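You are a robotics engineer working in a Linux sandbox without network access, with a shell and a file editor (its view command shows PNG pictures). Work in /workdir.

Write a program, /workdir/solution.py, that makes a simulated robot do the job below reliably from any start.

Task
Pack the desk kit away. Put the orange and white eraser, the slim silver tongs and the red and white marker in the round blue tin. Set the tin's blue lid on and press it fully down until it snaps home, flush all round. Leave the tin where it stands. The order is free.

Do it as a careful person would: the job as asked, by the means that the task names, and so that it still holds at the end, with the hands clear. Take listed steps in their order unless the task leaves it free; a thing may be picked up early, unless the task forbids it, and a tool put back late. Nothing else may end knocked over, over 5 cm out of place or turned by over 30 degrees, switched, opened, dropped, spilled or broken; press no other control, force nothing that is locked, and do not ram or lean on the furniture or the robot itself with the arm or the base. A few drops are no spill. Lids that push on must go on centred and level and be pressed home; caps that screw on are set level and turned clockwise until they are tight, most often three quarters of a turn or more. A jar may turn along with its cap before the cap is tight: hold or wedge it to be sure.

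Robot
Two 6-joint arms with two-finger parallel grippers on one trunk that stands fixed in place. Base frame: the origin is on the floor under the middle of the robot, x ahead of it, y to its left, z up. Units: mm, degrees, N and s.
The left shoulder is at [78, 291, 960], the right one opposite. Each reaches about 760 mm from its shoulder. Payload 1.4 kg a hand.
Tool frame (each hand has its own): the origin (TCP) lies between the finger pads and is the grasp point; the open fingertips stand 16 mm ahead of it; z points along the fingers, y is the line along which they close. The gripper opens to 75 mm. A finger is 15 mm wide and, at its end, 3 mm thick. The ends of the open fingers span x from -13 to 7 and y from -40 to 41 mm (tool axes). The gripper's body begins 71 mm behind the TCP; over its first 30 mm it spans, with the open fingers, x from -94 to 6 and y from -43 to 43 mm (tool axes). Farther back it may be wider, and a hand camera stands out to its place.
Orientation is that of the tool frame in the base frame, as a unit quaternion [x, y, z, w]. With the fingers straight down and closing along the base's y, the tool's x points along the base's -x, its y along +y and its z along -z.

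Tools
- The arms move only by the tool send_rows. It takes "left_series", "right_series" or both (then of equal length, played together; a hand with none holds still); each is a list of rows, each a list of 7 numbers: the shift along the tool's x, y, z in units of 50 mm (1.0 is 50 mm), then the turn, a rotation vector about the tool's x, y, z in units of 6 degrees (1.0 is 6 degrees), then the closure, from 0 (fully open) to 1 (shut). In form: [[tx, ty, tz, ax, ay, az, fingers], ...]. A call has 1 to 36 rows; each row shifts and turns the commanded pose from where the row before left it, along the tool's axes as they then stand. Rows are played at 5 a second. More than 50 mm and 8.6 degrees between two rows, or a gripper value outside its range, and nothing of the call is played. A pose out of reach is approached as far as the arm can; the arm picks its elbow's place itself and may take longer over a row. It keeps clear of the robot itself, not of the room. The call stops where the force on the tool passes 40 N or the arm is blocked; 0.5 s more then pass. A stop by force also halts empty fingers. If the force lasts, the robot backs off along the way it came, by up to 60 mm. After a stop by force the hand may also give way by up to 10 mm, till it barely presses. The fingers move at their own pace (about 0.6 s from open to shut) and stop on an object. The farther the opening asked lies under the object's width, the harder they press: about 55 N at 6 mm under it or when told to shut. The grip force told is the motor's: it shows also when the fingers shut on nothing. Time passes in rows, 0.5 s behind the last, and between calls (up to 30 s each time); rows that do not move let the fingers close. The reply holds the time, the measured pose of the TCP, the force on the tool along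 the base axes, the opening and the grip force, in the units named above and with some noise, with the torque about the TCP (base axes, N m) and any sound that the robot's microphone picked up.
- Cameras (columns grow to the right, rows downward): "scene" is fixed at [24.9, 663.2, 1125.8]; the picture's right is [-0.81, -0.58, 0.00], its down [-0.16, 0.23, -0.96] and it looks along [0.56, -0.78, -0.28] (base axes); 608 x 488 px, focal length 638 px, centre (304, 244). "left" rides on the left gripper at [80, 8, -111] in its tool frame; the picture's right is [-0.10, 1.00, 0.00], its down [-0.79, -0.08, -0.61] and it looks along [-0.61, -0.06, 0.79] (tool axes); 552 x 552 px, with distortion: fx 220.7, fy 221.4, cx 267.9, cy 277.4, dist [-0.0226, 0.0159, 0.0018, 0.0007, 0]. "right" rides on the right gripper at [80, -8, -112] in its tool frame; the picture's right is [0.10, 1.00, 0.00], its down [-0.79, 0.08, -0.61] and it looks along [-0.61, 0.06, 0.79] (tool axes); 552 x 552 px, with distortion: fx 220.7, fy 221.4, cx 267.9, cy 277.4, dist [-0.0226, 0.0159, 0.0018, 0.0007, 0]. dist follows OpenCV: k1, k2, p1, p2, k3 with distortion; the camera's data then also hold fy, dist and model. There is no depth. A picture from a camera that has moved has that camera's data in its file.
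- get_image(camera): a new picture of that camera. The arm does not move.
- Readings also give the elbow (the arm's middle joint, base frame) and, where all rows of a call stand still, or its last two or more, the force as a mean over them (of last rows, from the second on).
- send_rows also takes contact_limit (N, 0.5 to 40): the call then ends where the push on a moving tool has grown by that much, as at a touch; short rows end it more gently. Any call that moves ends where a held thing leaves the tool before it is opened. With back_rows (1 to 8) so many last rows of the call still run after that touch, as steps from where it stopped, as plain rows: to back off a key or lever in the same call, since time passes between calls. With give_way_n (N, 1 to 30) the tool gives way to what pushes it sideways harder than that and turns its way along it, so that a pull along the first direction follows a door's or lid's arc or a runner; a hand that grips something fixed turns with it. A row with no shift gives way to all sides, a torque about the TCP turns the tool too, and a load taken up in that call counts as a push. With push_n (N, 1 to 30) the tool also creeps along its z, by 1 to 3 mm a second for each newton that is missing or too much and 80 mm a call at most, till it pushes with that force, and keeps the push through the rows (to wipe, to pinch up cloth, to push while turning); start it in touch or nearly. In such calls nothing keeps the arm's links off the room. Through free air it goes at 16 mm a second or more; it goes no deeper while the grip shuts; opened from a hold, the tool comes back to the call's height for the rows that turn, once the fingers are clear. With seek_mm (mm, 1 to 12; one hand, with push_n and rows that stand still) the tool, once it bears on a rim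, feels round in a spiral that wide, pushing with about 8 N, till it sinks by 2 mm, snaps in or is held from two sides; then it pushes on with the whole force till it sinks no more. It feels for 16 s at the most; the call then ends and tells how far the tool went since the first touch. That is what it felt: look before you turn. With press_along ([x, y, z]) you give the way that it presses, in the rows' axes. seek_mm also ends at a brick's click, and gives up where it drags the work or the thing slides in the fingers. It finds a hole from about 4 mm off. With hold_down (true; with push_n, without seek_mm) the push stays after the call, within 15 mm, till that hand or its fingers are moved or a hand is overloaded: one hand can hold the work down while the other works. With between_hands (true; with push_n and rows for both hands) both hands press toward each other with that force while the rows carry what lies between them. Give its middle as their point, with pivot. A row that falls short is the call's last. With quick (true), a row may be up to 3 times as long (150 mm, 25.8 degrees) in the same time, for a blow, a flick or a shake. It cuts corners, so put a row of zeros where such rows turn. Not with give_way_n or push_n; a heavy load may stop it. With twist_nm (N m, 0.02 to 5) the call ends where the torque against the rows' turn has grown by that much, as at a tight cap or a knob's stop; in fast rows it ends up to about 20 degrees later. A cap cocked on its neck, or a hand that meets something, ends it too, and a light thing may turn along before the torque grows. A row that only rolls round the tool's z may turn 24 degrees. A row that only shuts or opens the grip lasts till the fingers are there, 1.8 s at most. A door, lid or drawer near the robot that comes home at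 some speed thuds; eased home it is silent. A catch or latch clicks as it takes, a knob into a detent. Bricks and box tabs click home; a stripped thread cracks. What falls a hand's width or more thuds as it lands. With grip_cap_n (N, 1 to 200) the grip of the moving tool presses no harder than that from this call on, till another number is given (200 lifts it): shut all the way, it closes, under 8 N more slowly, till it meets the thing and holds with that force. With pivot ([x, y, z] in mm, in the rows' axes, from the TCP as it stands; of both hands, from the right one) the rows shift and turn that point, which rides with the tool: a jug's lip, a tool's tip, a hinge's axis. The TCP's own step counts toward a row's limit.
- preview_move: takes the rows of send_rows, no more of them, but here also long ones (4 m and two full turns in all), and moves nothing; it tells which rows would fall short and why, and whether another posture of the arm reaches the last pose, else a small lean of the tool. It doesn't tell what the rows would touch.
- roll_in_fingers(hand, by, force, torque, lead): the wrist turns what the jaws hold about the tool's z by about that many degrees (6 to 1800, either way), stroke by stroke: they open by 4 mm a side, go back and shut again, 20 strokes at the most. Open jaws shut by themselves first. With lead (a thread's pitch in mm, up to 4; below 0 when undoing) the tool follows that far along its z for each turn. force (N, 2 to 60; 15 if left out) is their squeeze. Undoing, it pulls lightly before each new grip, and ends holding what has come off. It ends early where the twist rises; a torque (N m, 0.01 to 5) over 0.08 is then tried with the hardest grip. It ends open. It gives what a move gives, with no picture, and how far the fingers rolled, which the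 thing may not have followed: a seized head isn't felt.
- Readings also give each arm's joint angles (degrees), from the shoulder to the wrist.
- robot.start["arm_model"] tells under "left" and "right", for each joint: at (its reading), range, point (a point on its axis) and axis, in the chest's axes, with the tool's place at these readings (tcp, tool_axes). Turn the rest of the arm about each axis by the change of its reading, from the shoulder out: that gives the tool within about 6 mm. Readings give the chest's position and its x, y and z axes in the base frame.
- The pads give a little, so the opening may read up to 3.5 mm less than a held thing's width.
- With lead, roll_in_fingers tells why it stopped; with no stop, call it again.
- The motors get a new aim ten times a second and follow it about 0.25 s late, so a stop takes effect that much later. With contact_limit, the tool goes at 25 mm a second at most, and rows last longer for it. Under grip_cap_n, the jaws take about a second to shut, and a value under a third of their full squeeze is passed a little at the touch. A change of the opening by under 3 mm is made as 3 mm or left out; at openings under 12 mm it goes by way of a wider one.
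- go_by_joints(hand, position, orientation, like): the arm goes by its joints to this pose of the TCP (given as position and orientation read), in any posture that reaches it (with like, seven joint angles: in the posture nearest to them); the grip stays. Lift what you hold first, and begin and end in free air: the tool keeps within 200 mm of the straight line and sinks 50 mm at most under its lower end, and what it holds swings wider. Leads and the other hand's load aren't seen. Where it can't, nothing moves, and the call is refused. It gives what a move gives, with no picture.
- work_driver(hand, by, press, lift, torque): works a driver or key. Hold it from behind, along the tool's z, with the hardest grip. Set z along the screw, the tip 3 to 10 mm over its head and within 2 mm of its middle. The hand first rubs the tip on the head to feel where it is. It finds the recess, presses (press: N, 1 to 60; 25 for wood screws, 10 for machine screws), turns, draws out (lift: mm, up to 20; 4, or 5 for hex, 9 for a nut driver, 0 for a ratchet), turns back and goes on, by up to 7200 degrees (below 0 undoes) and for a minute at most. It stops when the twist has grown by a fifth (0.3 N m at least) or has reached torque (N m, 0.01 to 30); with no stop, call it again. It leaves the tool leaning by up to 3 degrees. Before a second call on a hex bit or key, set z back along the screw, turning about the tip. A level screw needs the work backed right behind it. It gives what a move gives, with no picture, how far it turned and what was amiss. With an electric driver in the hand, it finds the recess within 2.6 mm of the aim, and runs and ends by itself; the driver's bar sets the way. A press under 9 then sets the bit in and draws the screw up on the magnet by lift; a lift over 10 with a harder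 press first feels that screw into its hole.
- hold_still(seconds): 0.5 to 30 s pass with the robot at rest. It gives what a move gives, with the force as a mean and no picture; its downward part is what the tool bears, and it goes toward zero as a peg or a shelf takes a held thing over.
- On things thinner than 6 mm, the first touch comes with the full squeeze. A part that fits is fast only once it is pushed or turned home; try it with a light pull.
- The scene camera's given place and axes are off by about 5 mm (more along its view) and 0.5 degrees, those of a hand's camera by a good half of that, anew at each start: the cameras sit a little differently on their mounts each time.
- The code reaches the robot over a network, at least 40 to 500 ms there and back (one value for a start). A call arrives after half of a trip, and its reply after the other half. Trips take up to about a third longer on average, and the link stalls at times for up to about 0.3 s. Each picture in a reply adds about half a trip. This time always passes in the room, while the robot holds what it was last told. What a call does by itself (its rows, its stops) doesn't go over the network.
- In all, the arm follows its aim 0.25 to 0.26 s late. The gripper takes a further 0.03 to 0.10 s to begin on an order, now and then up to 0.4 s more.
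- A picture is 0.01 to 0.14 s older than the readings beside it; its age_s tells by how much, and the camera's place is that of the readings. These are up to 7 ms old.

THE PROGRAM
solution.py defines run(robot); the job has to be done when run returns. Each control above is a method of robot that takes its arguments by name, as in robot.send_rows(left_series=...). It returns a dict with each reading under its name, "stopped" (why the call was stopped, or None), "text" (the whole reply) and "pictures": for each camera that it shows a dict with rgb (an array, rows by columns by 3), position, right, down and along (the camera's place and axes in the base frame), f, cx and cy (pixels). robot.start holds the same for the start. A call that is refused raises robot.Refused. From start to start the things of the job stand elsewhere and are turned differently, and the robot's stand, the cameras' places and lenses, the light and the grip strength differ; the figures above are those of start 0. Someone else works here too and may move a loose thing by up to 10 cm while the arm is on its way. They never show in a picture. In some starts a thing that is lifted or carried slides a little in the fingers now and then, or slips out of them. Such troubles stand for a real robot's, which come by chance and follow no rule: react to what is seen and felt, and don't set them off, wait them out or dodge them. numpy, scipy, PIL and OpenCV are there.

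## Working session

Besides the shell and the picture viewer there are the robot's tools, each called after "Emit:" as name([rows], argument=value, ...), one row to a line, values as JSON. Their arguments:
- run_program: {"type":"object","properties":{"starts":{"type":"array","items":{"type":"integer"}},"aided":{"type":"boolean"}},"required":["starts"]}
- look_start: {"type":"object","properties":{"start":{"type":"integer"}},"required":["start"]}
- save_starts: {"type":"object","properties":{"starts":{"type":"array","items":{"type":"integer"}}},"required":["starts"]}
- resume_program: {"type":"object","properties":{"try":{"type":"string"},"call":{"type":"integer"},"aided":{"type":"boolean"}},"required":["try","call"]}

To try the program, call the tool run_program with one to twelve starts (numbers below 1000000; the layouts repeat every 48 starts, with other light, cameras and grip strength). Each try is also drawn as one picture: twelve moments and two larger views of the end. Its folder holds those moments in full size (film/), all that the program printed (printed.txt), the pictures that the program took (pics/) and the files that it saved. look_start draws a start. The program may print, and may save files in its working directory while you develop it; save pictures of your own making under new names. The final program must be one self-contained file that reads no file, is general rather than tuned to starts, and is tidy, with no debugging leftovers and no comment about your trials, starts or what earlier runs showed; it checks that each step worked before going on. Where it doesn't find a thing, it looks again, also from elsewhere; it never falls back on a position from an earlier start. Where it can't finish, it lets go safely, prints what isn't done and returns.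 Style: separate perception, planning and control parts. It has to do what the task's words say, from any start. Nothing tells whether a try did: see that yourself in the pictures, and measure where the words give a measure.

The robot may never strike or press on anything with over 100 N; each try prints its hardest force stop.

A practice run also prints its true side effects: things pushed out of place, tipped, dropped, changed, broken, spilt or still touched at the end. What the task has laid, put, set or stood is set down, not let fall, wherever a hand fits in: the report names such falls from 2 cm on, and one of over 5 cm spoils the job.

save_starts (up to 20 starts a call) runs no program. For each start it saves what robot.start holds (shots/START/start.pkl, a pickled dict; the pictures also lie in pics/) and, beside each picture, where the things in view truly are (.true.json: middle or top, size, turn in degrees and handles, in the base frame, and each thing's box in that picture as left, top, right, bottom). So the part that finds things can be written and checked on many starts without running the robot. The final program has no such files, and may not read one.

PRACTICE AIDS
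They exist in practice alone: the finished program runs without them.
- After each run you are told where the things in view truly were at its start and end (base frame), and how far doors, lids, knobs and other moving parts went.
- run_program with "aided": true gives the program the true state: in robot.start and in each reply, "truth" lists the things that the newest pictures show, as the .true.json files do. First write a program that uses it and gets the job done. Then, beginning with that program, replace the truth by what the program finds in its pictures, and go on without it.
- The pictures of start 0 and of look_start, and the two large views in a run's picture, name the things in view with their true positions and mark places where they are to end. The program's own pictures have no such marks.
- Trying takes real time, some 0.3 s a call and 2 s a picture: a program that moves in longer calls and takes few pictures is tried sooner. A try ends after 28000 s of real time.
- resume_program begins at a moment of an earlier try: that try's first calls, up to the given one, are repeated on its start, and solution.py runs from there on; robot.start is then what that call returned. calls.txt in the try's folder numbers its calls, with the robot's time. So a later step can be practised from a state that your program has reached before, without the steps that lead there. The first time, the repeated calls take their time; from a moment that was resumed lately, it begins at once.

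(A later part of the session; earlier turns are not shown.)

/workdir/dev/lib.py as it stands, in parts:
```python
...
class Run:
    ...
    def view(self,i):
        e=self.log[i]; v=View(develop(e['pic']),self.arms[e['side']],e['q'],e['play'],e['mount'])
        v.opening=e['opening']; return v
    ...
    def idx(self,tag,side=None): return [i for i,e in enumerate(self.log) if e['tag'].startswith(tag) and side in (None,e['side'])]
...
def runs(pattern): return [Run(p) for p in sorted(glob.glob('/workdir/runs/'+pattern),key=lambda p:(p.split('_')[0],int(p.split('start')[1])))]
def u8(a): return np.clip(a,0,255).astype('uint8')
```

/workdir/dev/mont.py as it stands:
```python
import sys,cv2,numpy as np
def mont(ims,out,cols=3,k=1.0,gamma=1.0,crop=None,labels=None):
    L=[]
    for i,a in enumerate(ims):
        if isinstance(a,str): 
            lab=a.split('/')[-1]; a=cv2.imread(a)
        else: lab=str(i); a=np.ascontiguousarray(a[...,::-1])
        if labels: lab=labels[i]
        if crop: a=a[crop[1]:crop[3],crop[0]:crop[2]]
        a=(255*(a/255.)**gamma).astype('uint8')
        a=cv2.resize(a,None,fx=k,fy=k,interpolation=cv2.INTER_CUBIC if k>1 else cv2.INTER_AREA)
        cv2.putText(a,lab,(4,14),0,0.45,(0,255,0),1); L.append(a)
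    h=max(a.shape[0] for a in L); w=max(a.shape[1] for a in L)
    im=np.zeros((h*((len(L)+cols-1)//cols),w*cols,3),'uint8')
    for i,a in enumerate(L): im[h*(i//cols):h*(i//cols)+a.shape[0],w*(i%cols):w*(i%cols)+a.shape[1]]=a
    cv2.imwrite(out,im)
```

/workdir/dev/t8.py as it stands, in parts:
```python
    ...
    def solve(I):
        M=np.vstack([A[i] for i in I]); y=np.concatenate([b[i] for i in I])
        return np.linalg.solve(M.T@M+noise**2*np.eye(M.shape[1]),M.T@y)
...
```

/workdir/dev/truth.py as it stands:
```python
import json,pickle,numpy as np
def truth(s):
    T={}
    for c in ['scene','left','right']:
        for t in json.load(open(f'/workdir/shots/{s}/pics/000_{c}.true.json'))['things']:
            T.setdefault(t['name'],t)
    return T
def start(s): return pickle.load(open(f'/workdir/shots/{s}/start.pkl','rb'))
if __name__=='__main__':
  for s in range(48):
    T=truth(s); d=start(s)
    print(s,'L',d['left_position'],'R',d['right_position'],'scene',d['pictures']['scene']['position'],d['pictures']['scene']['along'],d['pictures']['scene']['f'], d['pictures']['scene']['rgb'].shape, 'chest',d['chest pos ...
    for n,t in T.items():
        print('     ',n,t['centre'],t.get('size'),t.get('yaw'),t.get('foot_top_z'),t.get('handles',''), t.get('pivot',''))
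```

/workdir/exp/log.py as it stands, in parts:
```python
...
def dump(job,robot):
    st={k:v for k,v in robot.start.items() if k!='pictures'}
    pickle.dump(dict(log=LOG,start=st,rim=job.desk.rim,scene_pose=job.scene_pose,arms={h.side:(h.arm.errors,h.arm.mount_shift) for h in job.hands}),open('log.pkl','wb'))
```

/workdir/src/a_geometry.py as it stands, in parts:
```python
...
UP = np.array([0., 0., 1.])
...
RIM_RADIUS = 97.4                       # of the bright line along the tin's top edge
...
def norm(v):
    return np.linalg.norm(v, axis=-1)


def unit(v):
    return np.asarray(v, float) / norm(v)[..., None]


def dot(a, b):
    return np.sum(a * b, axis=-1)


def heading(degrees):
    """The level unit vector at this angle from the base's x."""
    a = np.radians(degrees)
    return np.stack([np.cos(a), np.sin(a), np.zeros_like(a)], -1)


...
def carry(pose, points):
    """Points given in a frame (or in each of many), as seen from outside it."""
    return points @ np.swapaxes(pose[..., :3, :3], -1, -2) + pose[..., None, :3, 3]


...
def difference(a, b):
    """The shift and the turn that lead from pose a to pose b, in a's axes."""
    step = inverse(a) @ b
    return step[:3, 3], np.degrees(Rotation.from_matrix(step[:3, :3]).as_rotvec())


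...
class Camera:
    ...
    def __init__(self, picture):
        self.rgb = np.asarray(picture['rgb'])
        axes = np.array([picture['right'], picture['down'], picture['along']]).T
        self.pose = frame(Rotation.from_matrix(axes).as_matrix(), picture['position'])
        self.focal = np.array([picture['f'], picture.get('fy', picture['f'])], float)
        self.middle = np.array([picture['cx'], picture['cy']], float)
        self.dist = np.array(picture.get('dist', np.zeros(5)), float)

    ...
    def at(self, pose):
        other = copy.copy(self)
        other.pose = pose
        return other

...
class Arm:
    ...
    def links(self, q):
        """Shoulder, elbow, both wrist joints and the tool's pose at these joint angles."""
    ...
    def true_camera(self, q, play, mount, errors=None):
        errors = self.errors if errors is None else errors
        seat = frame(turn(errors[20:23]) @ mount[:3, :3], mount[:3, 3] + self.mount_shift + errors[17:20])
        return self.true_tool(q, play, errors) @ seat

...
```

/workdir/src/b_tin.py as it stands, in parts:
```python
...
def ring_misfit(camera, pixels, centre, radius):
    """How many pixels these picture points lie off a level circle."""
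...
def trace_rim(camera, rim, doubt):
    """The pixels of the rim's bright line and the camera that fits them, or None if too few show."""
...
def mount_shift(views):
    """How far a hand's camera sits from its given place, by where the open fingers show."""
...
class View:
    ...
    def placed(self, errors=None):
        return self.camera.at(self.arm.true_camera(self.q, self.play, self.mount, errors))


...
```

View /tmp/m1.png

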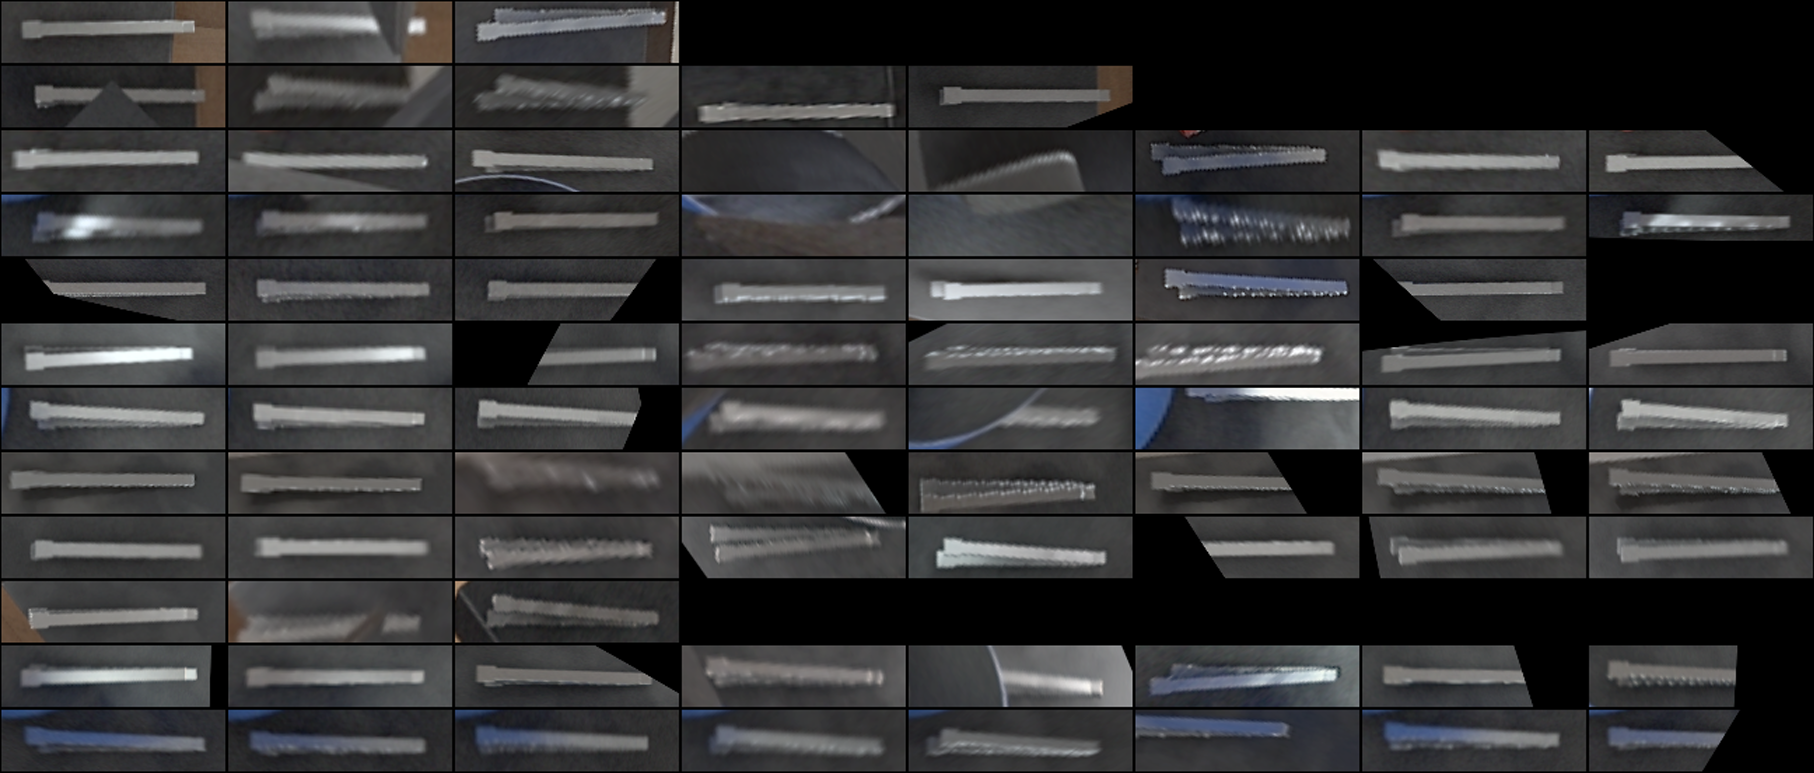

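View /tmp/m2.png

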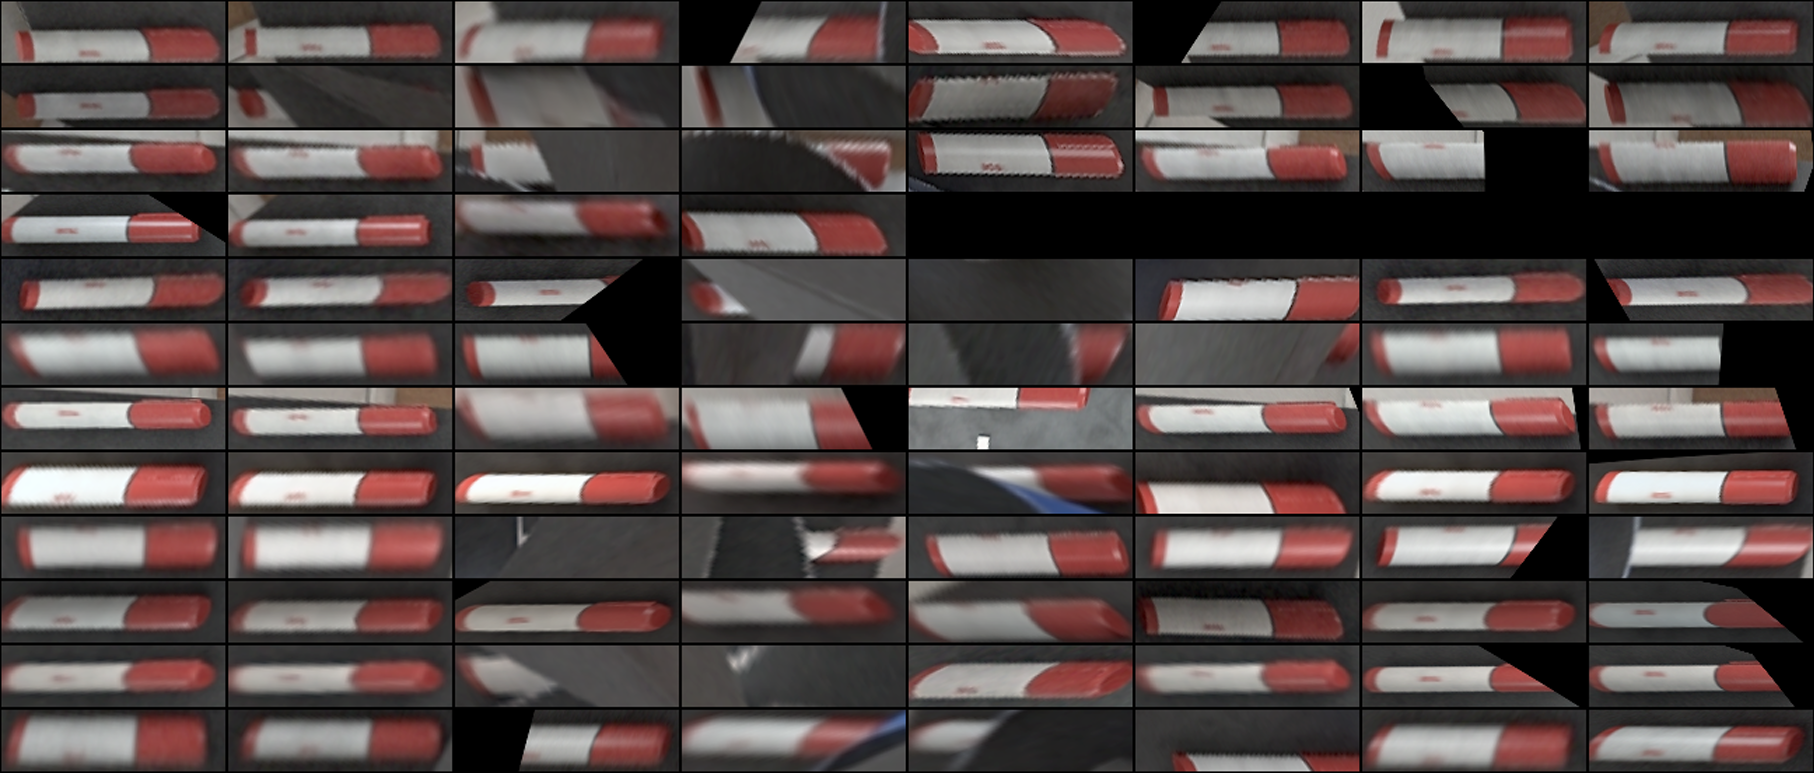

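View /tmp/m3.png

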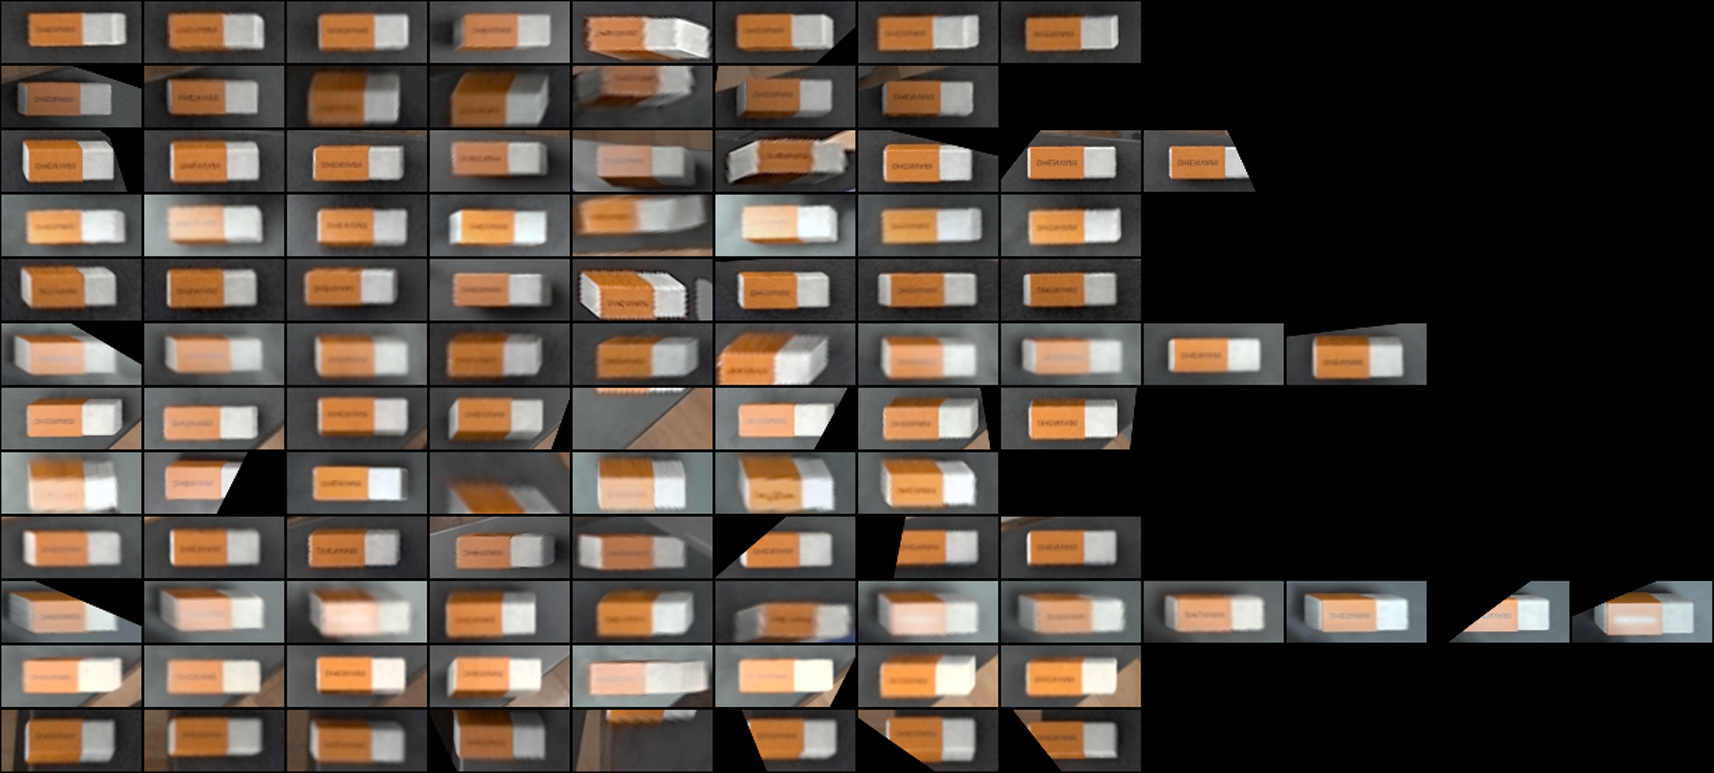

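```bash
cd /workdir; cat > dev/t43.py <<'E'
from lib import *
r=Run('016_start29'); a=r.arms['left']; print(a.errors/a.SPREAD,a.mount_shift)
ims=[]
for i in r.idx('cal','left'):
    v=r.view(i); c=v.placed(); im=u8(c.rgb).copy(); t=trace_rim(c,r.rim,4.)
    im=cv2.resize(im[:330,60:490],None,fx=1,fy=1)
    if t:
        print(i,len(t[0]),t[1].place-c.place,difference(c.pose,t[1].pose)[1],v.q,v.play)
        for p in t[0]: im[int(round(p[1])),min(429,max(0,int(round(p[0]))-60))]=(255,0,0)
    ims.append(im)
mont(ims,'/tmp/m1.png',cols=4,k=1.1)
for r in runs('016_*'):
  for s,a in r.arms.items(): print(r.s,s,a.errors/a.SPREAD)
E
cd dev; python3 t43.py
```

```text
[ 0.   0.5 -2.7  2.9 -0.2  1.   0.6 -2.6  3.6 -0.1 -0.2 -0.1 -0.   0.  -0.   0.4  0.5 -0.3 -1.7 -0.4 -1.6 -0.   1.5] [-0.   2.2  4.5]
0 231 [ 0.9 -2.2 -4. ] [-0.4  0.1  0.4] [25.6 10.  92.1 36.5 88.8  8.1] -1.0
1 188 [ 1.3 -2.1 -0.5] [0.1 0.  0.1] [ 14.2  22.   77.7  39.1  62.2 -34.3] -1.0
2 181 [ 0.3 -1.5  0.8] [ 0.3 -0.2  0.1] [ 36.9  50.3  44.6  48.8  93.9 -58.9] 1.0
3 180 [-1.  -0.   0.4] [0.1 0.  0.1] [ 20.8  52.8  43.6  40.2  70.2 -12.7] -1.0
4 179 [-0.8  0.1 -0.9] [-0.2  0.   0.1] [28.4 41.8 67.8 19.3 90.2 -1.8] 1.0
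5 195 [-0.3 -0.5 -1.1] [-0.5  0.1  0.1] [ 33.8  50.8  50.5  33.  108.7  15.9] 1.0
6 207 [ 0.  -1.  -4.2] [-0.5  0.1  0.2] [ 43.6  20.1  81.6  37.  118.4  31.3] 0.9999999999999526
7 205 [-2.3 -0.6 -1. ] [-0.4 -0.1  0.2] [19.8 51.5 41.7 50.2 86.  55.1] -0.999999999999929
0 left [ 0.   0.5 -1.1 -1.2 -1.2  0.1  0.4 -0.3  0.8  0.1 -0.1 -0.3  0.  -0.   0.   2.1 -0.7  0.4 -0.7 -0.  -1.4 -0.5  0.7]
0 right [-0.1 -0.3  0.1 -0.9  1.2 -0.3  0.1  0.4  0.8 -0.7  0.2 -0.1 -0.  -0.2  0.   0.1  0.6 -0.3 -0.2 -0.4 -0.8 -0.3  0.1]
5 left [-0.   0.   0.2 -1.  -0.7 -1.3 -0.5  0.3  0.2  0.2 -0.2 -0.1 -0.   0.  -0.   0.1 -0.2  0.7 -0.6 -0.8 -0.4 -0.1  0.8]
5 right [-0.3  0.5 -0.7 -0.1  0.2  1.5 -0.2  0.4 -0.1 -1.5 -0.2  0.5  0.4 -0.2 -0.  -1.4 -0.2 -0.7  0.8 -0.1  0.8 -0.3 -0.5]
6 left [-0.  -0.2  1.   0.5 -0.1 -1.3  0.4  0.4  0.8  0.3 -0.3 -0.2  0.   0.  -0.   0.9 -1.4  1.6 -0.4 -1.2 -0.5 -0.9  0.6]
6 right [ 0.3 -0.   0.6  0.1  0.8 -0.4 -0.6 -0.   0.7 -1.   0.   0.1 -0.5  0.4 -0.  -1.3 -0.5  0.1 -0.  -0.4 -0.7  0.4 -0. ]
9 left [ 0.  -0.2  0.5  0.5 -1.   1.8  0.4  0.6  1.3  0.2 -0.4 -0.5 -0.  -0.   0.   0.9 -0.2 -0.1 -1.   0.  -0.4 -0.6  0.7]
9 right [-0.6  0.4  0.2  0.8 -0.8  0.7 -0.8  0.3  0.3 -1.1  0.1  0.1 -0.4 -1.4 -0.3 -1.  -0.4 -0.9 -0.2  0.2 -1.3 -0.2  0.4]
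13 left [ 0.  -0.1  0.6  0.  -1.   1.5 -0.1  0.9 -0.2  0.9 -0.3 -0.2 -0.  -0.   0.   1.3 -0.6  1.4 -0.9 -1.1 -0.9 -0.9  0.7]
13 right [-0.3  1.1 -0.5  1.4  0.9 -0.6 -0.1  0.   0.7  1.3 -0.2 -0.2  0.2 -0.5 -0.2 -1.1  0.3  0.9  0.2 -0.2 -0.6 -1.  -0.3]
20 left [ 0.  -0.3 -0.5  0.2 -0.  -1.2  0.5  0.3  1.5 -0.3 -0.1 -0.6  0.  -0.  -0.   0.4  0.2 -0.5 -1.   0.5  0.2 -0.5  1.1]
20 right [-0.3  0.8 -0.7  1.4  0.  -1.8  0.1 -0.2  1.8  2.1 -0.4 -0.6  1.   0.1  0.  -1.7  0.   0.1 -0.3  1.1 -1.3  1.6  0.1]
29 left [ 0.   0.5 -2.7  2.9 -0.2  1.   0.6 -2.6  3.6 -0.1 -0.2 -0.1 -0.   0.  -0.   0.4  0.5 -0.3 -1.7 -0.4 -1.6 -0.   1.5]
29 right [ 0.2 -0.4  0.3  0.4  0.5  0.2  0.6  0.9  1.8  1.   0.2 -0.9 -1.4 -0.3  1.1 -1.2 -0.4 -1.  -0.5  1.6 -0.7  0.1  0.6]
35 left [-0.   0.3  0.9 -0.  -0.2 -1.5  0.1  0.2  2.1 -1.2  0.2 -0.7  0.  -0.   0.   1.  -0.3  0.1 -0.1  0.1 -0.2 -0.5  0.3]
35 right [ 0.7  0.1  0.3 -1.5  1.1  0.2  0.6 -0.   0.5  1.5  0.3 -0.8 -1.8  0.3  0.   0.9  0.2 -0.2  0.4  0.7 -0.5  0.4 -0.3]
36 left [-0.  -0.7  1.   0.1 -0.1 -0.6  0.3  0.1  0.7  0.  -0.  -0.6  0.  -0.   0.   1.4 -0.5  0.7 -0.7 -0.5 -0.4 -1.1  0.8]
36 right [ 0.1 -0.5  0.6  0.2  0.3 -1.1  0.5  0.5  0.8  0.8  0.2 -0.7  0.1  0.3 -0.3 -0.7 -0.8  0.4 -0.4 -0.4 -0.3 -1.2  0.3]
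40 left [ 0.   0.9  0.7  0.5 -0.5 -1.3  0.2 -0.5  0.8  0.2 -0.2 -0.3  0.  -0.   0.   1.2 -0.2  0.3 -0.5 -0.3 -1.   1.1  0.7]
40 right [ 0.2  0.8 -1.1  1.1  1.3  2.1 -0.2 -0.6  2.6  1.4 -0.7 -0.5 -0.4  0.1 -0.6  0.3  1.   0.   0.5 -0.1 -0.7 -0.4 -0.2]
44 left [ 0.  -0.2  0.5  0.2 -0.1  0.2 -0.2  0.2  1.   0.5 -0.1 -0.2 -0.  -0.  -0.   1.4 -0.5  0.6 -0.6 -1.4  0.1 -1.1  0.5]
44 right [ 0.2 -0.2 -1.5 -0.9  0.1  1.9  0.4 -0.4  1.4  0.6 -0.  -0.6 -1.5 -0.6 -0.3 -1.4 -0.1 -0.3 -0.4 -0.4 -0.2 -0.3  0.6]
47 left [-0.   0.6  0.4  0.7  0.8 -0.2  0.3  0.3  0.7 -1.2 -0.1 -0.5 -0.   0.   0.   0.9  0.5  1.  -1.3  0.1 -0.5  0.5  1.3]
47 right [ 0.1  0.4 -0.  -1.1 -0.9 -1.2  0.4 -0.1  1.   1.2  0.2 -0.5 -1.1 -0.4 -0.2 -0.2 -0.2  0.7  0.1  0.1 -0.3 -0.6 -0.3]
```

View /tmp/m1.png

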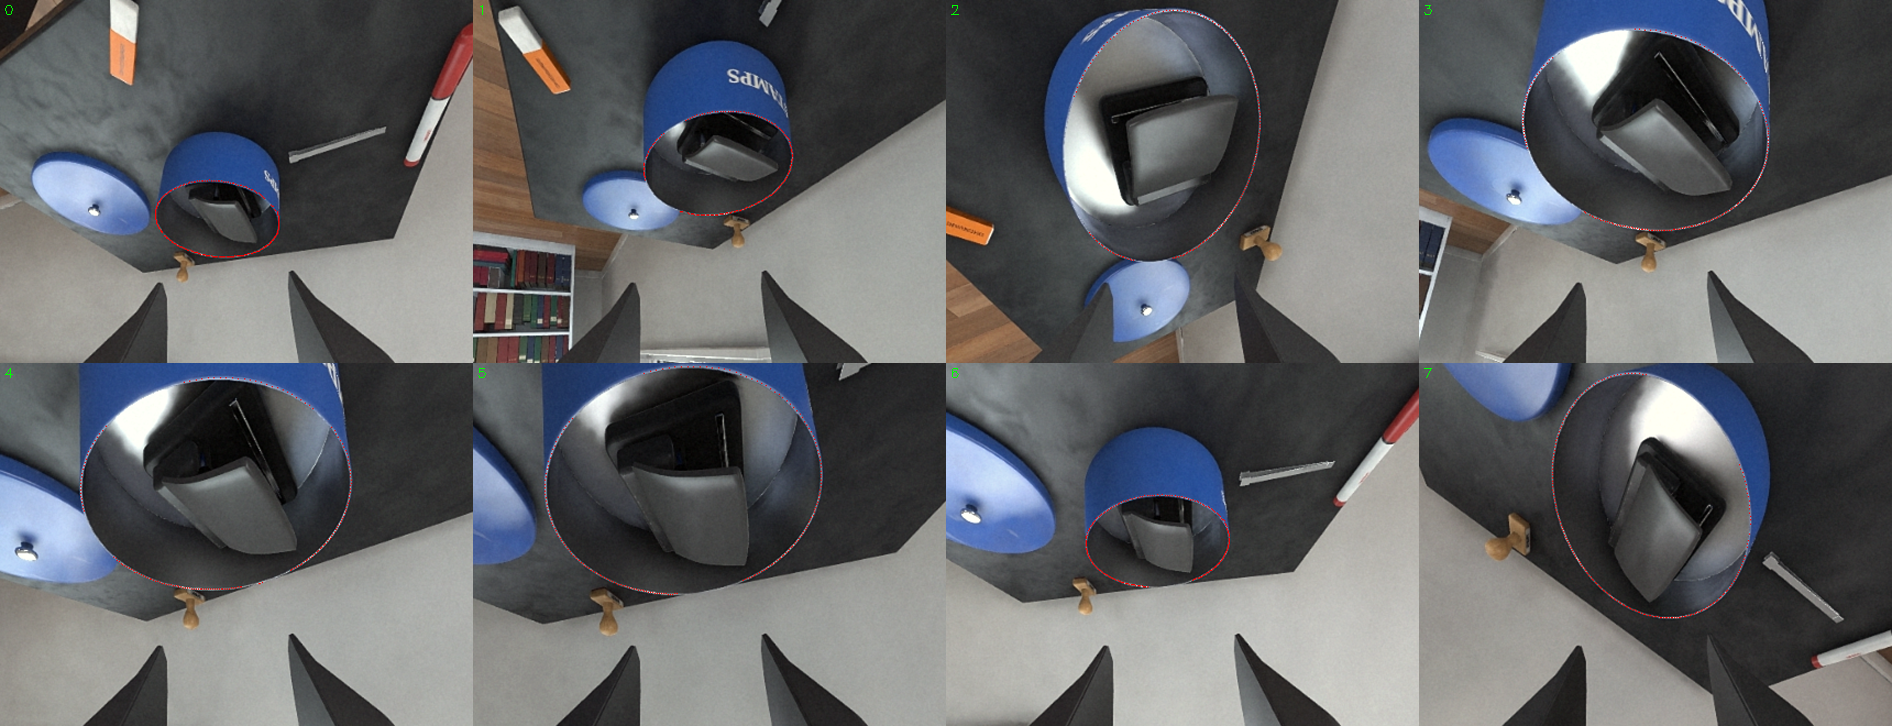

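```bash
cd /workdir; cat > dev/t44.py <<'E'
from lib import *
# cache per-view linearisations
out=[]
for r in runs('016_*'):
    for side,a in r.arms.items():
        V=[]; prev=None
        for i in r.idx('cal',side):
            v=r.view(i); c=v.placed(); t=trace_rim(c,r.rim,4.)
            if t: V.append(dict(q=v.q,play=v.play,mount=v.mount,px=t[0],cam=c.at(c.pose),prev=prev)); V[-1]['cam'].rgb=np.zeros((552,552,0))
            prev=v.q
        out.append(dict(s=r.s,side=side,arm=a,rim=r.rim,true=np.r_[r.T0['stamp tin']['centre'][:2],810.],V=V))
for o in out:
    o['arm']=o['arm'].__dict__
    for v in o['V']: v['cam']=v['cam'].__dict__
pickle.dump(out,open('/tmp/cal.pkl','wb'))
E
cd dev; time python3 t44.py
cat > t45.py <<'E'
from lib import *
np.set_printoptions(precision=2)
D=pickle.load(open('/tmp/cal.pkl','rb'))
def mk(cls,d): o=cls.__new__(cls); o.__dict__.update(d); return o
def moments(a,q):
    shoulder, elbow, wrist, knuckle, tool = a.links(q)
    hand = carry(tool, np.array([[-40., 0., -90.]]))[0]; across = heading(90 - a.sign * q[0]); z = tool[:3, 2]
    def moment(axis, joint, loads): return sum(m * dot(axis, np.cross(at - joint, -UP)) for m, at in loads)
    loads = [(.8, hand), (1., wrist), (1.2, elbow)]; sw = unit(np.cross(knuckle - wrist, across))
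    ax5=np.cross(unit(knuckle-wrist),across)
    return np.array([0,moment(across, shoulder, loads) / 1000,moment(across, elbow, loads[:2]) / 500, moment(across, wrist, loads[:1]) / 100,
        -a.sign*moment(sw, knuckle, loads[:1]) / 60*-1, -a.sign*moment(z, knuckle, loads[:1]) / 10])
DATA=[]
for o in D:
    a=mk(Arm,o['arm']); rows=[]
    for v in o['V']:
        c=mk(Camera,v['cam']); px=v['px']; q=v['q']; e0=a.errors; rim=o['rim']
        f=lambda cam,rad=RIM_RADIUS: ring_misfit(cam,px,rim,rad)
        def cam(e,dq=0): return c.at(a.true_camera(q+dq,v['play'],v['mount'],e))
        r0=f(cam(e0)); J={}
        E=np.eye(len(e0))
        Je=np.array([(f(cam(e0+.01*E[k]))-r0)/.01 for k in range(len(e0))]).T
        Jq=Je[:,:6]
        c2=cam(e0); c2.focal=c.focal*1.001; Jf=(f(c2)-r0)/.1
        c2=cam(e0); c2.dist=c.dist+[.001,0,0,0,0]; Jk=(f(c2)-r0)/.1
        c2=cam(e0); c2.middle=c.middle+[.1,0]; Jcx=(f(c2)-r0)/.1
        c2=cam(e0); c2.middle=c.middle+[0,.1]; Jcy=(f(c2)-r0)/.1
        Jr=(f(cam(e0),RIM_RADIUS+.1)-r0)/.1
        # residual with all errors zero (incl. fixed J1 play) and true rim
        y=r0-Je@e0-Je[:,11]*.13-Je[:,12:15]@(o['true']-rim)
        full=np.c_[Je,Jf,Jk,Jcx,Jcy,Jr]
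        U,S,_=np.linalg.svd(full/np.linalg.norm(full,axis=0),full_matrices=False); U=U[:,:8]
        w=1/np.sqrt(len(px)/200)
        rows.append(dict(y=-w*U.T@y,J=w*U.T@full,q=q,play=v['play'],m=moments(a,q),dirs=np.sign(q-v['prev']) if v['prev'] is not None else np.zeros(6),sign=a.sign))
    DATA.append(rows)
pickle.dump(DATA,open('/tmp/cal2.pkl','wb'))
for r in DATA[0]: print(r['m'])
for r in DATA[1]: print(r['m'])
E
time python3 t45.py
```

```text
[ 0.    0.64  1.06  0.76  0.02 -0.04]
[0.   0.8  1.04 0.65 0.34 0.  ]
[ 0.    1.08  1.03  0.62 -0.15  0.16]
[ 0.    1.09  1.05  0.73  0.21 -0.04]
[ 0.    1.15  1.06  0.78 -0.04  0.01]
[ 0.    1.1   1.05  0.76 -0.24  0.01]
[ 0.    0.79  1.04  0.65 -0.38  0.01]
[ 0.    1.09  1.03  0.63  0.08 -0.15]
[ 0.    0.71  1.04  0.67 -0.02  0.03]
[ 0.    0.87  1.01  0.51 -0.39  0.01]
[ 0.    1.03  1.02  0.54  0.14 -0.14]
[ 0.    1.09  1.03  0.62 -0.25  0.04]
[ 0.    0.97  1.05  0.8   0.02 -0.01]
[ 0.    1.1   1.03  0.63  0.3  -0.04]
[ 0.    0.87  1.    0.51  0.45 -0.03]
[ 0.    1.04  1.02  0.54 -0.07  0.13]
real	0m22.583s
user	0m22.200s
sys	0m0.563s

real	0m8.051s
user	0m8.173s
sys	0m0.065s
```

```bash
cd /workdir/dev; cat > t46.py <<'E'
import pickle,numpy as np
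from scipy.optimize import minimize
np.set_printoptions(precision=2,suppress=True,linewidth=200)
DATA=pickle.load(open('/tmp/cal2.pkl','rb'))
# features: name -> fn(row)->column ; initial sd
F={}
for j in range(6): F[f'off{j+1}']=(lambda r,j=j:r['J'][:,j],1.)
for j in range(1,6): F[f'sag{j+1}']=(lambda r,j=j:r['J'][:,j]*r['m'][j],.4)
F['play1']=(lambda r:r['J'][:,0]*r['play'],.15)
for j,n in enumerate('xyz'): F['base'+n]=(lambda r,j=j:r['J'][:,12+j],8.)
F['leanx']=(lambda r:r['J'][:,15]*r['sign'],.5); F['leany']=(lambda r:r['J'][:,16],.5)
for j,n in enumerate('xyz'): F['cs'+n]=(lambda r,j=j:r['J'][:,17+j]*(r['sign'] if j==1 else 1),.7)
for j,n in enumerate('xyz'): F['ct'+n]=(lambda r,j=j:r['J'][:,20+j]*(1 if j==1 else r['sign']),.3)
BASE=list(F)
for j,n in enumerate(['f','k1','cx','cy','rad']): F[n]=(lambda r,j=j:r['J'][:,23+j],.3)
for j in range(1,6): F[f'dir{j+1}']=(lambda r,j=j:r['J'][:,j]*r['dirs'][j],.1)
for j in range(4,6): F[f'sgn{j+1}']=(lambda r,j=j:r['J'][:,j]*np.tanh(r['m'][j]*(10 if j==4 else 20)),.1)
Q0=[25,40,60,40,90,0]
for j in range(6): F[f'gain{j+1}']=(lambda r,j=j:r['J'][:,j]*(r['q'][j]-Q0[j])/57,.3)
def build(names): return [(np.concatenate([r['y'] for r in rows]),np.vstack([np.array([F[n][0](r) for n in names]).T for r in rows]),[r['J'][:,:6] for r in rows]) for rows in DATA]
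def fit(names,show=True):
    B=build(names); n=len(names); mu=np.zeros(n); var=np.array([F[k][1]**2 for k in names]); jv=np.full(6,.05**2); nv=1.
    from scipy.linalg import block_diag
    BB=[(y,np.c_[A,block_diag(*Js)],len(Js)) for y,A,Js in B]
    for it in range(150):
        ll=0; W=[];H=np.zeros((n,n)); g=np.zeros(n)
        for y,A,m in BB:
            v=np.r_[var,np.tile(jv,m)]; C=(A*v)@A.T+nv*np.eye(len(y)); Ci=np.linalg.inv(C); W.append((Ci,v,np.linalg.slogdet(C)[1]))
            H+=A[:,:n].T@Ci@A[:,:n]; g+=A[:,:n].T@Ci@y
        mu=np.linalg.solve(H+np.diag([1/F[k][1]**2 for k in names]),g)
        num=np.zeros(n+7); den=np.zeros(n+7)
        for (y,A,m),(Ci,v,ld) in zip(BB,W):
            e=y-A[:,:n]@mu; al=Ci@e; ll+=-.5*(e@al+ld); a=(A.T@al)**2; b=np.sum(A*(Ci@A),0)
            num+=np.r_[a[:n],a[n:].reshape(m,6).sum(0),al@al]; den+=np.r_[b[:n],b[n:].reshape(m,6).sum(0),np.trace(Ci)]
        f=(num/den)**.7; var=np.maximum(var*f[:n],1e-5); jv=np.maximum(jv*f[n:n+6],1e-6); nv*=f[-1]
        if it>40 and abs(ll-last)<.01: break
        last=ll
    if show:
        se=np.sqrt(np.diag(np.linalg.inv(H+np.diag([1/F[k][1]**2 for k in names]))))
        print(' '.join(f'{k}:{m:.2f}({s_:.2f})±{s:.2f}' for k,m,s,s_ in zip(names,mu,np.sqrt(var),se))); print('joint noise',np.sqrt(jv),'pix',np.sqrt(nv),'ll',ll)
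    return ll
if __name__=='__main__':
    l0=fit(BASE)
    for k in F:
        if k not in BASE: print(k,round(fit(BASE+[k],False)-l0,1))
    fit(list(F))
E
time python3 t46.py
```

```text
off1:-0.19(0.13)±0.42 off2:0.26(0.15)±0.38 off3:-0.88(0.30)±0.52 off4:0.64(0.44)±2.37 off5:0.02(0.34)±1.75 off6:-0.08(0.54)±2.98 sag2:-0.12(0.04)±0.01 sag3:0.14(0.28)±0.13 sag4:0.42(0.10)±0.00 sag5:-0.30(0.09)±0.08 sag6:0.75(0.19)±0.04 play1:-0.08(0.01)±0.02 basex:-1.08(1.95)±9.33 basey:1.59(1.22)±4.63 basez:0.91(0.62)±0.40 leanx:0.68(0.08)±0.27 leany:0.20(0.11)±0.20 csx:0.20(0.18)±0.57 csy:-0.10(0.47)±0.13 csz:0.14(0.45)±0.97 ctx:0.02(0.04)±0.15 cty:-0.03(0.05)±0.21 ctz:0.09(0.22)±0.19
joint noise [0.04 0.04 0.   0.06 0.   0.  ] pix 0.9771024164004553 ll -2090.5788202465546
f 48.8
k1 43.5
cx 11.7
cy 13.9
rad 29.8
dir2 58.0
dir3 16.0
dir4 3.5
dir5 1.0
dir6 0.3
sgn5 0.4
sgn6 7.7
gain1 20.4
gain2 6.4
gain3 0.0
gain4 3.5
gain5 0.1
gain6 2.3
off1:-0.21(0.13)±0.40 off2:0.36(0.27)±0.17 off3:-0.82(0.27)±0.19 off4:0.58(0.47)±2.51 off5:0.01(0.34)±1.74 off6:-0.07(0.54)±2.99 sag2:0.26(0.21)±0.00 sag3:0.08(0.25)±0.38 sag4:0.57(0.14)±0.00 sag5:-0.05(0.22)±0.00 sag6:-0.40(0.33)±0.03 play1:-0.09(0.01)±0.02 basex:-1.72(2.03)±9.59 basey:1.77(1.22)±4.79 basez:-0.96(0.89)±1.97 leanx:0.39(0.08)±0.20 leany:-0.36(0.12)±0.14 csx:-0.91(0.29)±0.67 csy:-0.17(0.47)±0.11 csz:-0.65(0.45)±0.01 ctx:0.00(0.03)±0.11 cty:0.06(0.08)±0.20 ctz:0.09(0.22)±0.19 f:-0.03(0.15)±0.06 k1:-0.57(0.11)±0.24 cx:-0.38(0.07)±0.00 cy:0.20(0.23)±0.00 rad:0.60(0.20)±0.40 dir2:-0.05(0.00)±0.00 dir3:-0.00(0.00)±0.01 dir4:-0.02(0.01)±0.02 dir5:-0.04(0.02)±0.03 dir6:-0.02(0.02)±0.00 sgn5:0.02(0.03)±0.00 sgn6:0.03(0.04)±0.00 gain1:-0.11(0.11)±0.00 gain2:0.21(0.15)±0.00 gain3:0.24(0.10)±0.01 gain4:0.21(0.09)±0.02 gain5:0.01(0.18)±0.01 gain6:-0.09(0.06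)±0.00
joint noise [0.03 0.01 0.   0.04 0.   0.  ] pix 0.8887859522875642 ll -1905.2873092710913
real	0m9.452s
user	0m9.174s
sys	0m0.468s
```

```bash
cd /workdir/dev; cat > t47.py <<'E'
from t46 import *
S=['off1','off2','off3','off4','off5','off6','play1','basex','basey','basez','leanx','leany','csx','csy','csz','ctx','cty','ctz']
l0=fit(S,False); print(l0)
for step in range(9):
    g={k:fit(S+[k],False)-l0 for k in F if k not in S}; k=max(g,key=g.get)
    print({a:round(b,1) for a,b in sorted(g.items(),key=lambda x:-x[1])[:5]})
    if g[k]<4: break
    S.append(k); l0+=g[k]; fit(S)
E
time python3 t47.py
```

```text
-2124.7612195814695
{'dir2': np.float64(57.6), 'f': np.float64(42.5), 'k1': np.float64(34.4), 'rad': np.float64(32.5), 'gain4': np.float64(21.7)}
off1:-0.20(0.13)±0.42 off2:0.36(0.11)±0.37 off3:-0.45(0.13)±0.59 off4:0.70(0.44)±2.41 off5:0.02(0.33)±1.72 off6:-0.08(0.54)±2.99 play1:-0.10(0.01)±0.02 basex:-1.19(1.93)±9.20 basey:1.44(1.23)±4.73 basez:2.75(0.54)±0.37 leanx:0.60(0.06)±0.21 leany:0.05(0.07)±0.21 csx:0.38(0.17)±0.54 csy:-0.10(0.47)±0.12 csz:0.68(0.38)±1.16 ctx:0.02(0.03)±0.13 cty:-0.11(0.05)±0.21 ctz:0.09(0.22)±0.18 dir2:-0.05(0.00)±0.01
joint noise [0.04 0.03 0.   0.06 0.01 0.  ] pix 0.9893599544537659 ll -2067.1584195606315
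{'k1': np.float64(33.2), 'f': np.float64(28.7), 'rad': np.float64(27.0), 'gain1': np.float64(22.0), 'sag4': np.float64(20.0)}
off1:-0.21(0.13)±0.42 off2:0.59(0.11)±0.38 off3:-0.42(0.13)±0.57 off4:0.61(0.44)±2.40 off5:0.01(0.33)±1.72 off6:-0.08(0.55)±3.00 play1:-0.10(0.01)±0.02 basex:-1.61(1.92)±9.16 basey:1.46(1.23)±4.77 basez:1.99(0.56)±0.60 leanx:0.50(0.06)±0.17 leany:-0.16(0.08)±0.21 csx:-0.75(0.22)±0.45 csy:-0.21(0.47)±0.21 csz:0.72(0.39)±1.18 ctx:0.00(0.03)±0.14 cty:0.00(0.05)±0.20 ctz:0.09(0.22)±0.19 dir2:-0.05(0.00)±0.01 k1:-0.41(0.06)±0.19
joint noise [0.04 0.02 0.   0.06 0.   0.  ] pix 0.9454677361550017 ll -2033.9969619547019
{'gain1': np.float64(33.2), 'rad': np.float64(31.6), 'sag4': np.float64(31.0), 'gain4': np.float64(27.5), 'f': np.float64(27.0)}
off1:-0.16(0.13)±0.41 off2:0.63(0.10)±0.29 off3:-0.66(0.12)±0.47 off4:0.72(0.44)±2.41 off5:0.02(0.33)±1.73 off6:-0.08(0.55)±3.00 play1:-0.08(0.01)±0.02 basex:-1.10(1.96)±9.44 basey:1.73(1.19)±4.55 basez:-0.58(0.65)±0.96 leanx:0.51(0.06)±0.18 leany:-0.14(0.08)±0.21 csx:-1.42(0.23)±0.52 csy:-0.24(0.47)±0.21 csz:-1.17(0.44)±1.09 ctx:0.00(0.03)±0.13 cty:0.04(0.05)±0.20 ctz:0.08(0.22)±0.19 dir2:-0.05(0.00)±0.00 k1:-0.46(0.06)±0.20 gain1:-0.41(0.05)±0.01
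joint noise [0.04 0.02 0.   0.06 0.   0.  ] pix 0.9414487537380689 ll -2000.8122708043666
{'sag4': np.float64(31.8), 'rad': np.float64(29.0), 'f': np.float64(25.2), 'gain4': np.float64(23.7), 'sag3': np.float64(20.5)}
off1:-0.17(0.13)±0.40 off2:0.61(0.09)±0.21 off3:-0.86(0.10)±0.39 off4:0.57(0.45)±2.41 off5:0.01(0.34)±1.74 off6:-0.08(0.55)±2.99 play1:-0.08(0.01)±0.02 basex:-1.43(2.01)±9.68 basey:1.81(1.20)±4.66 basez:-1.44(0.66)±1.37 leanx:0.52(0.06)±0.21 leany:-0.14(0.07)±0.19 csx:-1.57(0.24)±0.61 csy:-0.25(0.47)±0.25 csz:-0.88(0.42)±0.83 ctx:-0.00(0.03)±0.14 cty:0.06(0.05)±0.20 ctz:0.08(0.22)±0.20 dir2:-0.04(0.00)±0.00 k1:-0.51(0.07)±0.22 gain1:-0.41(0.05)±0.01 sag4:0.53(0.06)±0.00
joint noise [0.04 0.01 0.   0.05 0.   0.  ] pix 0.9468030020044564 ll -1969.0434005723268
{'rad': np.float64(23.3), 'f': np.float64(18.4), 'cx': np.float64(12.9), 'sgn6': np.float64(3.9), 'dir6': np.float64(3.7)}
off1:-0.18(0.13)±0.42 off2:0.62(0.09)±0.21 off3:-0.78(0.12)±0.45 off4:0.53(0.45)±2.46 off5:0.01(0.34)±1.74 off6:-0.08(0.55)±2.99 play1:-0.08(0.01)±0.02 basex:-1.63(2.00)±9.66 basey:1.84(1.20)±4.51 basez:-0.84(0.69)±1.68 leanx:0.51(0.06)±0.20 leany:-0.15(0.07)±0.18 csx:-1.50(0.25)±0.71 csy:-0.24(0.47)±0.26 csz:-0.55(0.41)±0.11 ctx:-0.00(0.03)±0.15 cty:0.07(0.05)±0.20 ctz:0.09(0.22)±0.21 dir2:-0.04(0.00)±0.00 k1:-0.51(0.07)±0.25 gain1:-0.39(0.05)±0.02 sag4:0.47(0.06)±0.00 rad:0.00(0.09)±0.37
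joint noise [0.04 0.01 0.   0.05 0.   0.  ] pix 0.911738552586019 ll -1945.7575050102437
{'cx': np.float64(13.6), 'sag2': np.float64(4.2), 'sgn6': np.float64(3.8), 'dir6': np.float64(3.6), 'dir4': np.float64(3.2)}
off1:-0.18(0.13)±0.42 off2:0.63(0.09)±0.22 off3:-0.78(0.12)±0.46 off4:0.54(0.45)±2.46 off5:0.01(0.34)±1.74 off6:-0.07(0.54)±2.99 play1:-0.08(0.01)±0.02 basex:-1.63(2.00)±9.66 basey:1.84(1.20)±4.52 basez:-0.88(0.69)±1.67 leanx:0.50(0.06)±0.20 leany:-0.16(0.07)±0.19 csx:-1.51(0.25)±0.71 csy:-0.23(0.47)±0.20 csz:-0.56(0.41)±0.11 ctx:-0.00(0.03)±0.11 cty:0.07(0.05)±0.20 ctz:0.09(0.22)±0.18 dir2:-0.04(0.00)±0.00 k1:-0.52(0.07)±0.25 gain1:-0.38(0.05)±0.02 sag4:0.46(0.06)±0.00 rad:0.00(0.09)±0.37 cx:-0.37(0.07)±0.02
joint noise [0.04 0.01 0.   0.05 0.01 0.  ] pix 0.9057863256536383 ll -1932.1246053847503
{'sag2': np.float64(4.3), 'dir5': np.float64(4.0), 'dir4': np.float64(3.5), 'sgn6': np.float64(3.2), 'gain2': np.float64(3.2)}
off1:-0.16(0.13)±0.42 off2:0.22(0.15)±0.18 off3:-0.61(0.13)±0.45 off4:0.60(0.45)±2.48 off5:0.01(0.34)±1.74 off6:-0.07(0.54)±2.99 play1:-0.08(0.01)±0.03 basex:-0.94(2.01)±9.66 basey:1.82(1.20)±4.57 basez:-1.53(0.73)±1.73 leanx:0.49(0.06)±0.20 leany:-0.17(0.07)±0.17 csx:-1.34(0.25)±0.73 csy:-0.21(0.47)±0.21 csz:-0.69(0.42)±0.16 ctx:-0.00(0.03)±0.11 cty:0.07(0.05)±0.20 ctz:0.09(0.22)±0.17 dir2:-0.05(0.00)±0.00 k1:-0.53(0.07)±0.25 gain1:-0.24(0.07)±0.04 sag4:0.46(0.06)±0.00 rad:0.19(0.11)±0.42 cx:-0.37(0.07)±0.01 sag2:0.19(0.06)±0.00
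joint noise [0.04 0.01 0.   0.05 0.01 0.  ] pix 0.9003558325194445 ll -1927.8442384458838
{'dir5': np.float64(4.7), 'sgn6': np.float64(4.6), 'dir4': np.float64(4.6), 'gain6': np.float64(3.4), 'gain3': np.float64(3.0)}
off1:-0.16(0.13)±0.42 off2:0.37(0.16)±0.18 off3:-0.61(0.12)±0.43 off4:0.60(0.45)±2.47 off5:0.01(0.33)±1.74 off6:-0.07(0.55)±2.99 play1:-0.09(0.01)±0.03 basex:-0.97(2.01)±9.64 basey:1.81(1.20)±4.50 basez:-1.57(0.72)±1.76 leanx:0.41(0.06)±0.19 leany:-0.33(0.09)±0.14 csx:-1.30(0.25)±0.66 csy:-0.21(0.47)±0.20 csz:-0.63(0.41)±0.08 ctx:-0.00(0.03)±0.11 cty:0.07(0.05)±0.20 ctz:0.09(0.22)±0.18 dir2:-0.05(0.00)±0.00 k1:-0.52(0.07)±0.24 gain1:-0.25(0.07)±0.05 sag4:0.49(0.06)±0.00 rad:0.21(0.11)±0.42 cx:-0.40(0.07)±0.01 sag2:0.20(0.06)±0.00 dir5:-0.04(0.02)±0.03
joint noise [0.03 0.01 0.   0.05 0.   0.  ] pix 0.9008280223834145 ll -1923.131317813449
{'dir4': np.float64(4.8), 'gain6': np.float64(3.0), 'sgn6': np.float64(2.8), 'dir6': np.float64(2.6), 'gain3': np.float64(2.6)}
off1:-0.16(0.13)±0.41 off2:0.33(0.16)±0.19 off3:-0.63(0.13)±0.49 off4:0.67(0.46)±2.51 off5:0.01(0.34)±1.74 off6:-0.07(0.55)±3.00 play1:-0.09(0.01)±0.03 basex:-0.91(2.01)±9.63 basey:1.83(1.20)±4.57 basez:-1.74(0.74)±1.94 leanx:0.41(0.06)±0.19 leany:-0.34(0.09)±0.15 csx:-1.21(0.24)±0.65 csy:-0.20(0.47)±0.19 csz:-0.63(0.41)±0.03 ctx:-0.00(0.03)±0.11 cty:0.07(0.05)±0.20 ctz:0.09(0.22)±0.18 dir2:-0.05(0.00)±0.01 k1:-0.51(0.07)±0.24 gain1:-0.23(0.06)±0.03 sag4:0.42(0.06)±0.00 rad:0.25(0.11)±0.43 cx:-0.40(0.07)±0.02 sag2:0.22(0.06)±0.00 dir5:-0.05(0.02)±0.03 dir4:-0.02(0.01)±0.01
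joint noise [0.03 0.01 0.   0.04 0.   0.  ] pix 0.8961724968039958 ll -1918.3025621003242
real	1m8.202s
user	1m6.212s
sys	0m2.180s
```

```bash
cd /workdir; python3 - <<'E'
p='src/a_geometry.py'; s=open(p).read()
s=s.replace("self.middle = np.array([picture['cx'], picture['cy']], float)","self.middle = np.array([picture['cx'], picture['cy']], float) - .5")
open(p,'w').write(s)
p='dev/t44.py'; s=open(p).read()
s=s.replace("        V=[]; prev=None\n","        V=[]; prev=None; a.mount_shift=mount_shift([r.view(i) for i in r.idx('cal',side)])\n")
open(p,'w').write(s)
E
cd dev; python3 t44.py; python3 t45.py >/dev/null; cat > t48.py <<'E'
from t46 import *
S=['off1','off2','off3','off4','off5','off6','play1','basex','basey','basez','leanx','leany','csx','csy','csz','ctx','cty','ctz','dir2','k1','rad','sag2','sag4']
l0=fit(S)
g={k:fit(S+[k],False)-l0 for k in F if k not in S}; print({a:round(float(b),1) for a,b in sorted(g.items(),key=lambda x:-x[1])[:8]})
for k in ('dir2','rad','sag2','k1','leanx','leany'): print('without',k,fit([s for s in S if s!=k],False)-l0)
E
python3 t48.py
```

```text
off1:-0.18(0.13)±0.41 off2:-0.03(0.12)±0.19 off3:-0.42(0.12)±0.47 off4:0.59(0.46)±2.49 off5:0.01(0.34)±1.74 off6:-0.06(0.55)±3.02 play1:-0.08(0.01)±0.02 basex:-0.74(2.01)±9.63 basey:1.74(1.23)±4.84 basez:-0.97(0.73)±1.75 leanx:0.47(0.06)±0.20 leany:-0.22(0.07)±0.16 csx:-1.22(0.23)±0.73 csy:-0.20(0.47)±0.11 csz:-0.27(0.40)±0.13 ctx:-0.02(0.03)±0.12 cty:0.18(0.05)±0.20 ctz:0.10(0.21)±0.07 dir2:-0.05(0.00)±0.01 k1:-0.37(0.07)±0.25 rad:0.41(0.11)±0.46 sag2:0.31(0.04)±0.00 sag4:0.47(0.06)±0.00
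joint noise [0.04 0.01 0.   0.05 0.01 0.  ] pix 0.9076603862350267 ll -1946.1408062031612
{'gain3': 9.8, 'gain1': 7.6, 'sgn6': 6.2, 'dir4': 5.1, 'dir5': 4.3, 'sag6': 3.1, 'cy': 2.5, 'gain6': 2.1}
without dir2 -73.61126045136643
without rad -56.89860273306431
without sag2 -22.23178510466937
without k1 -35.0252133743204
without leanx -68.23280913264921
without leany -11.609657273665789
```

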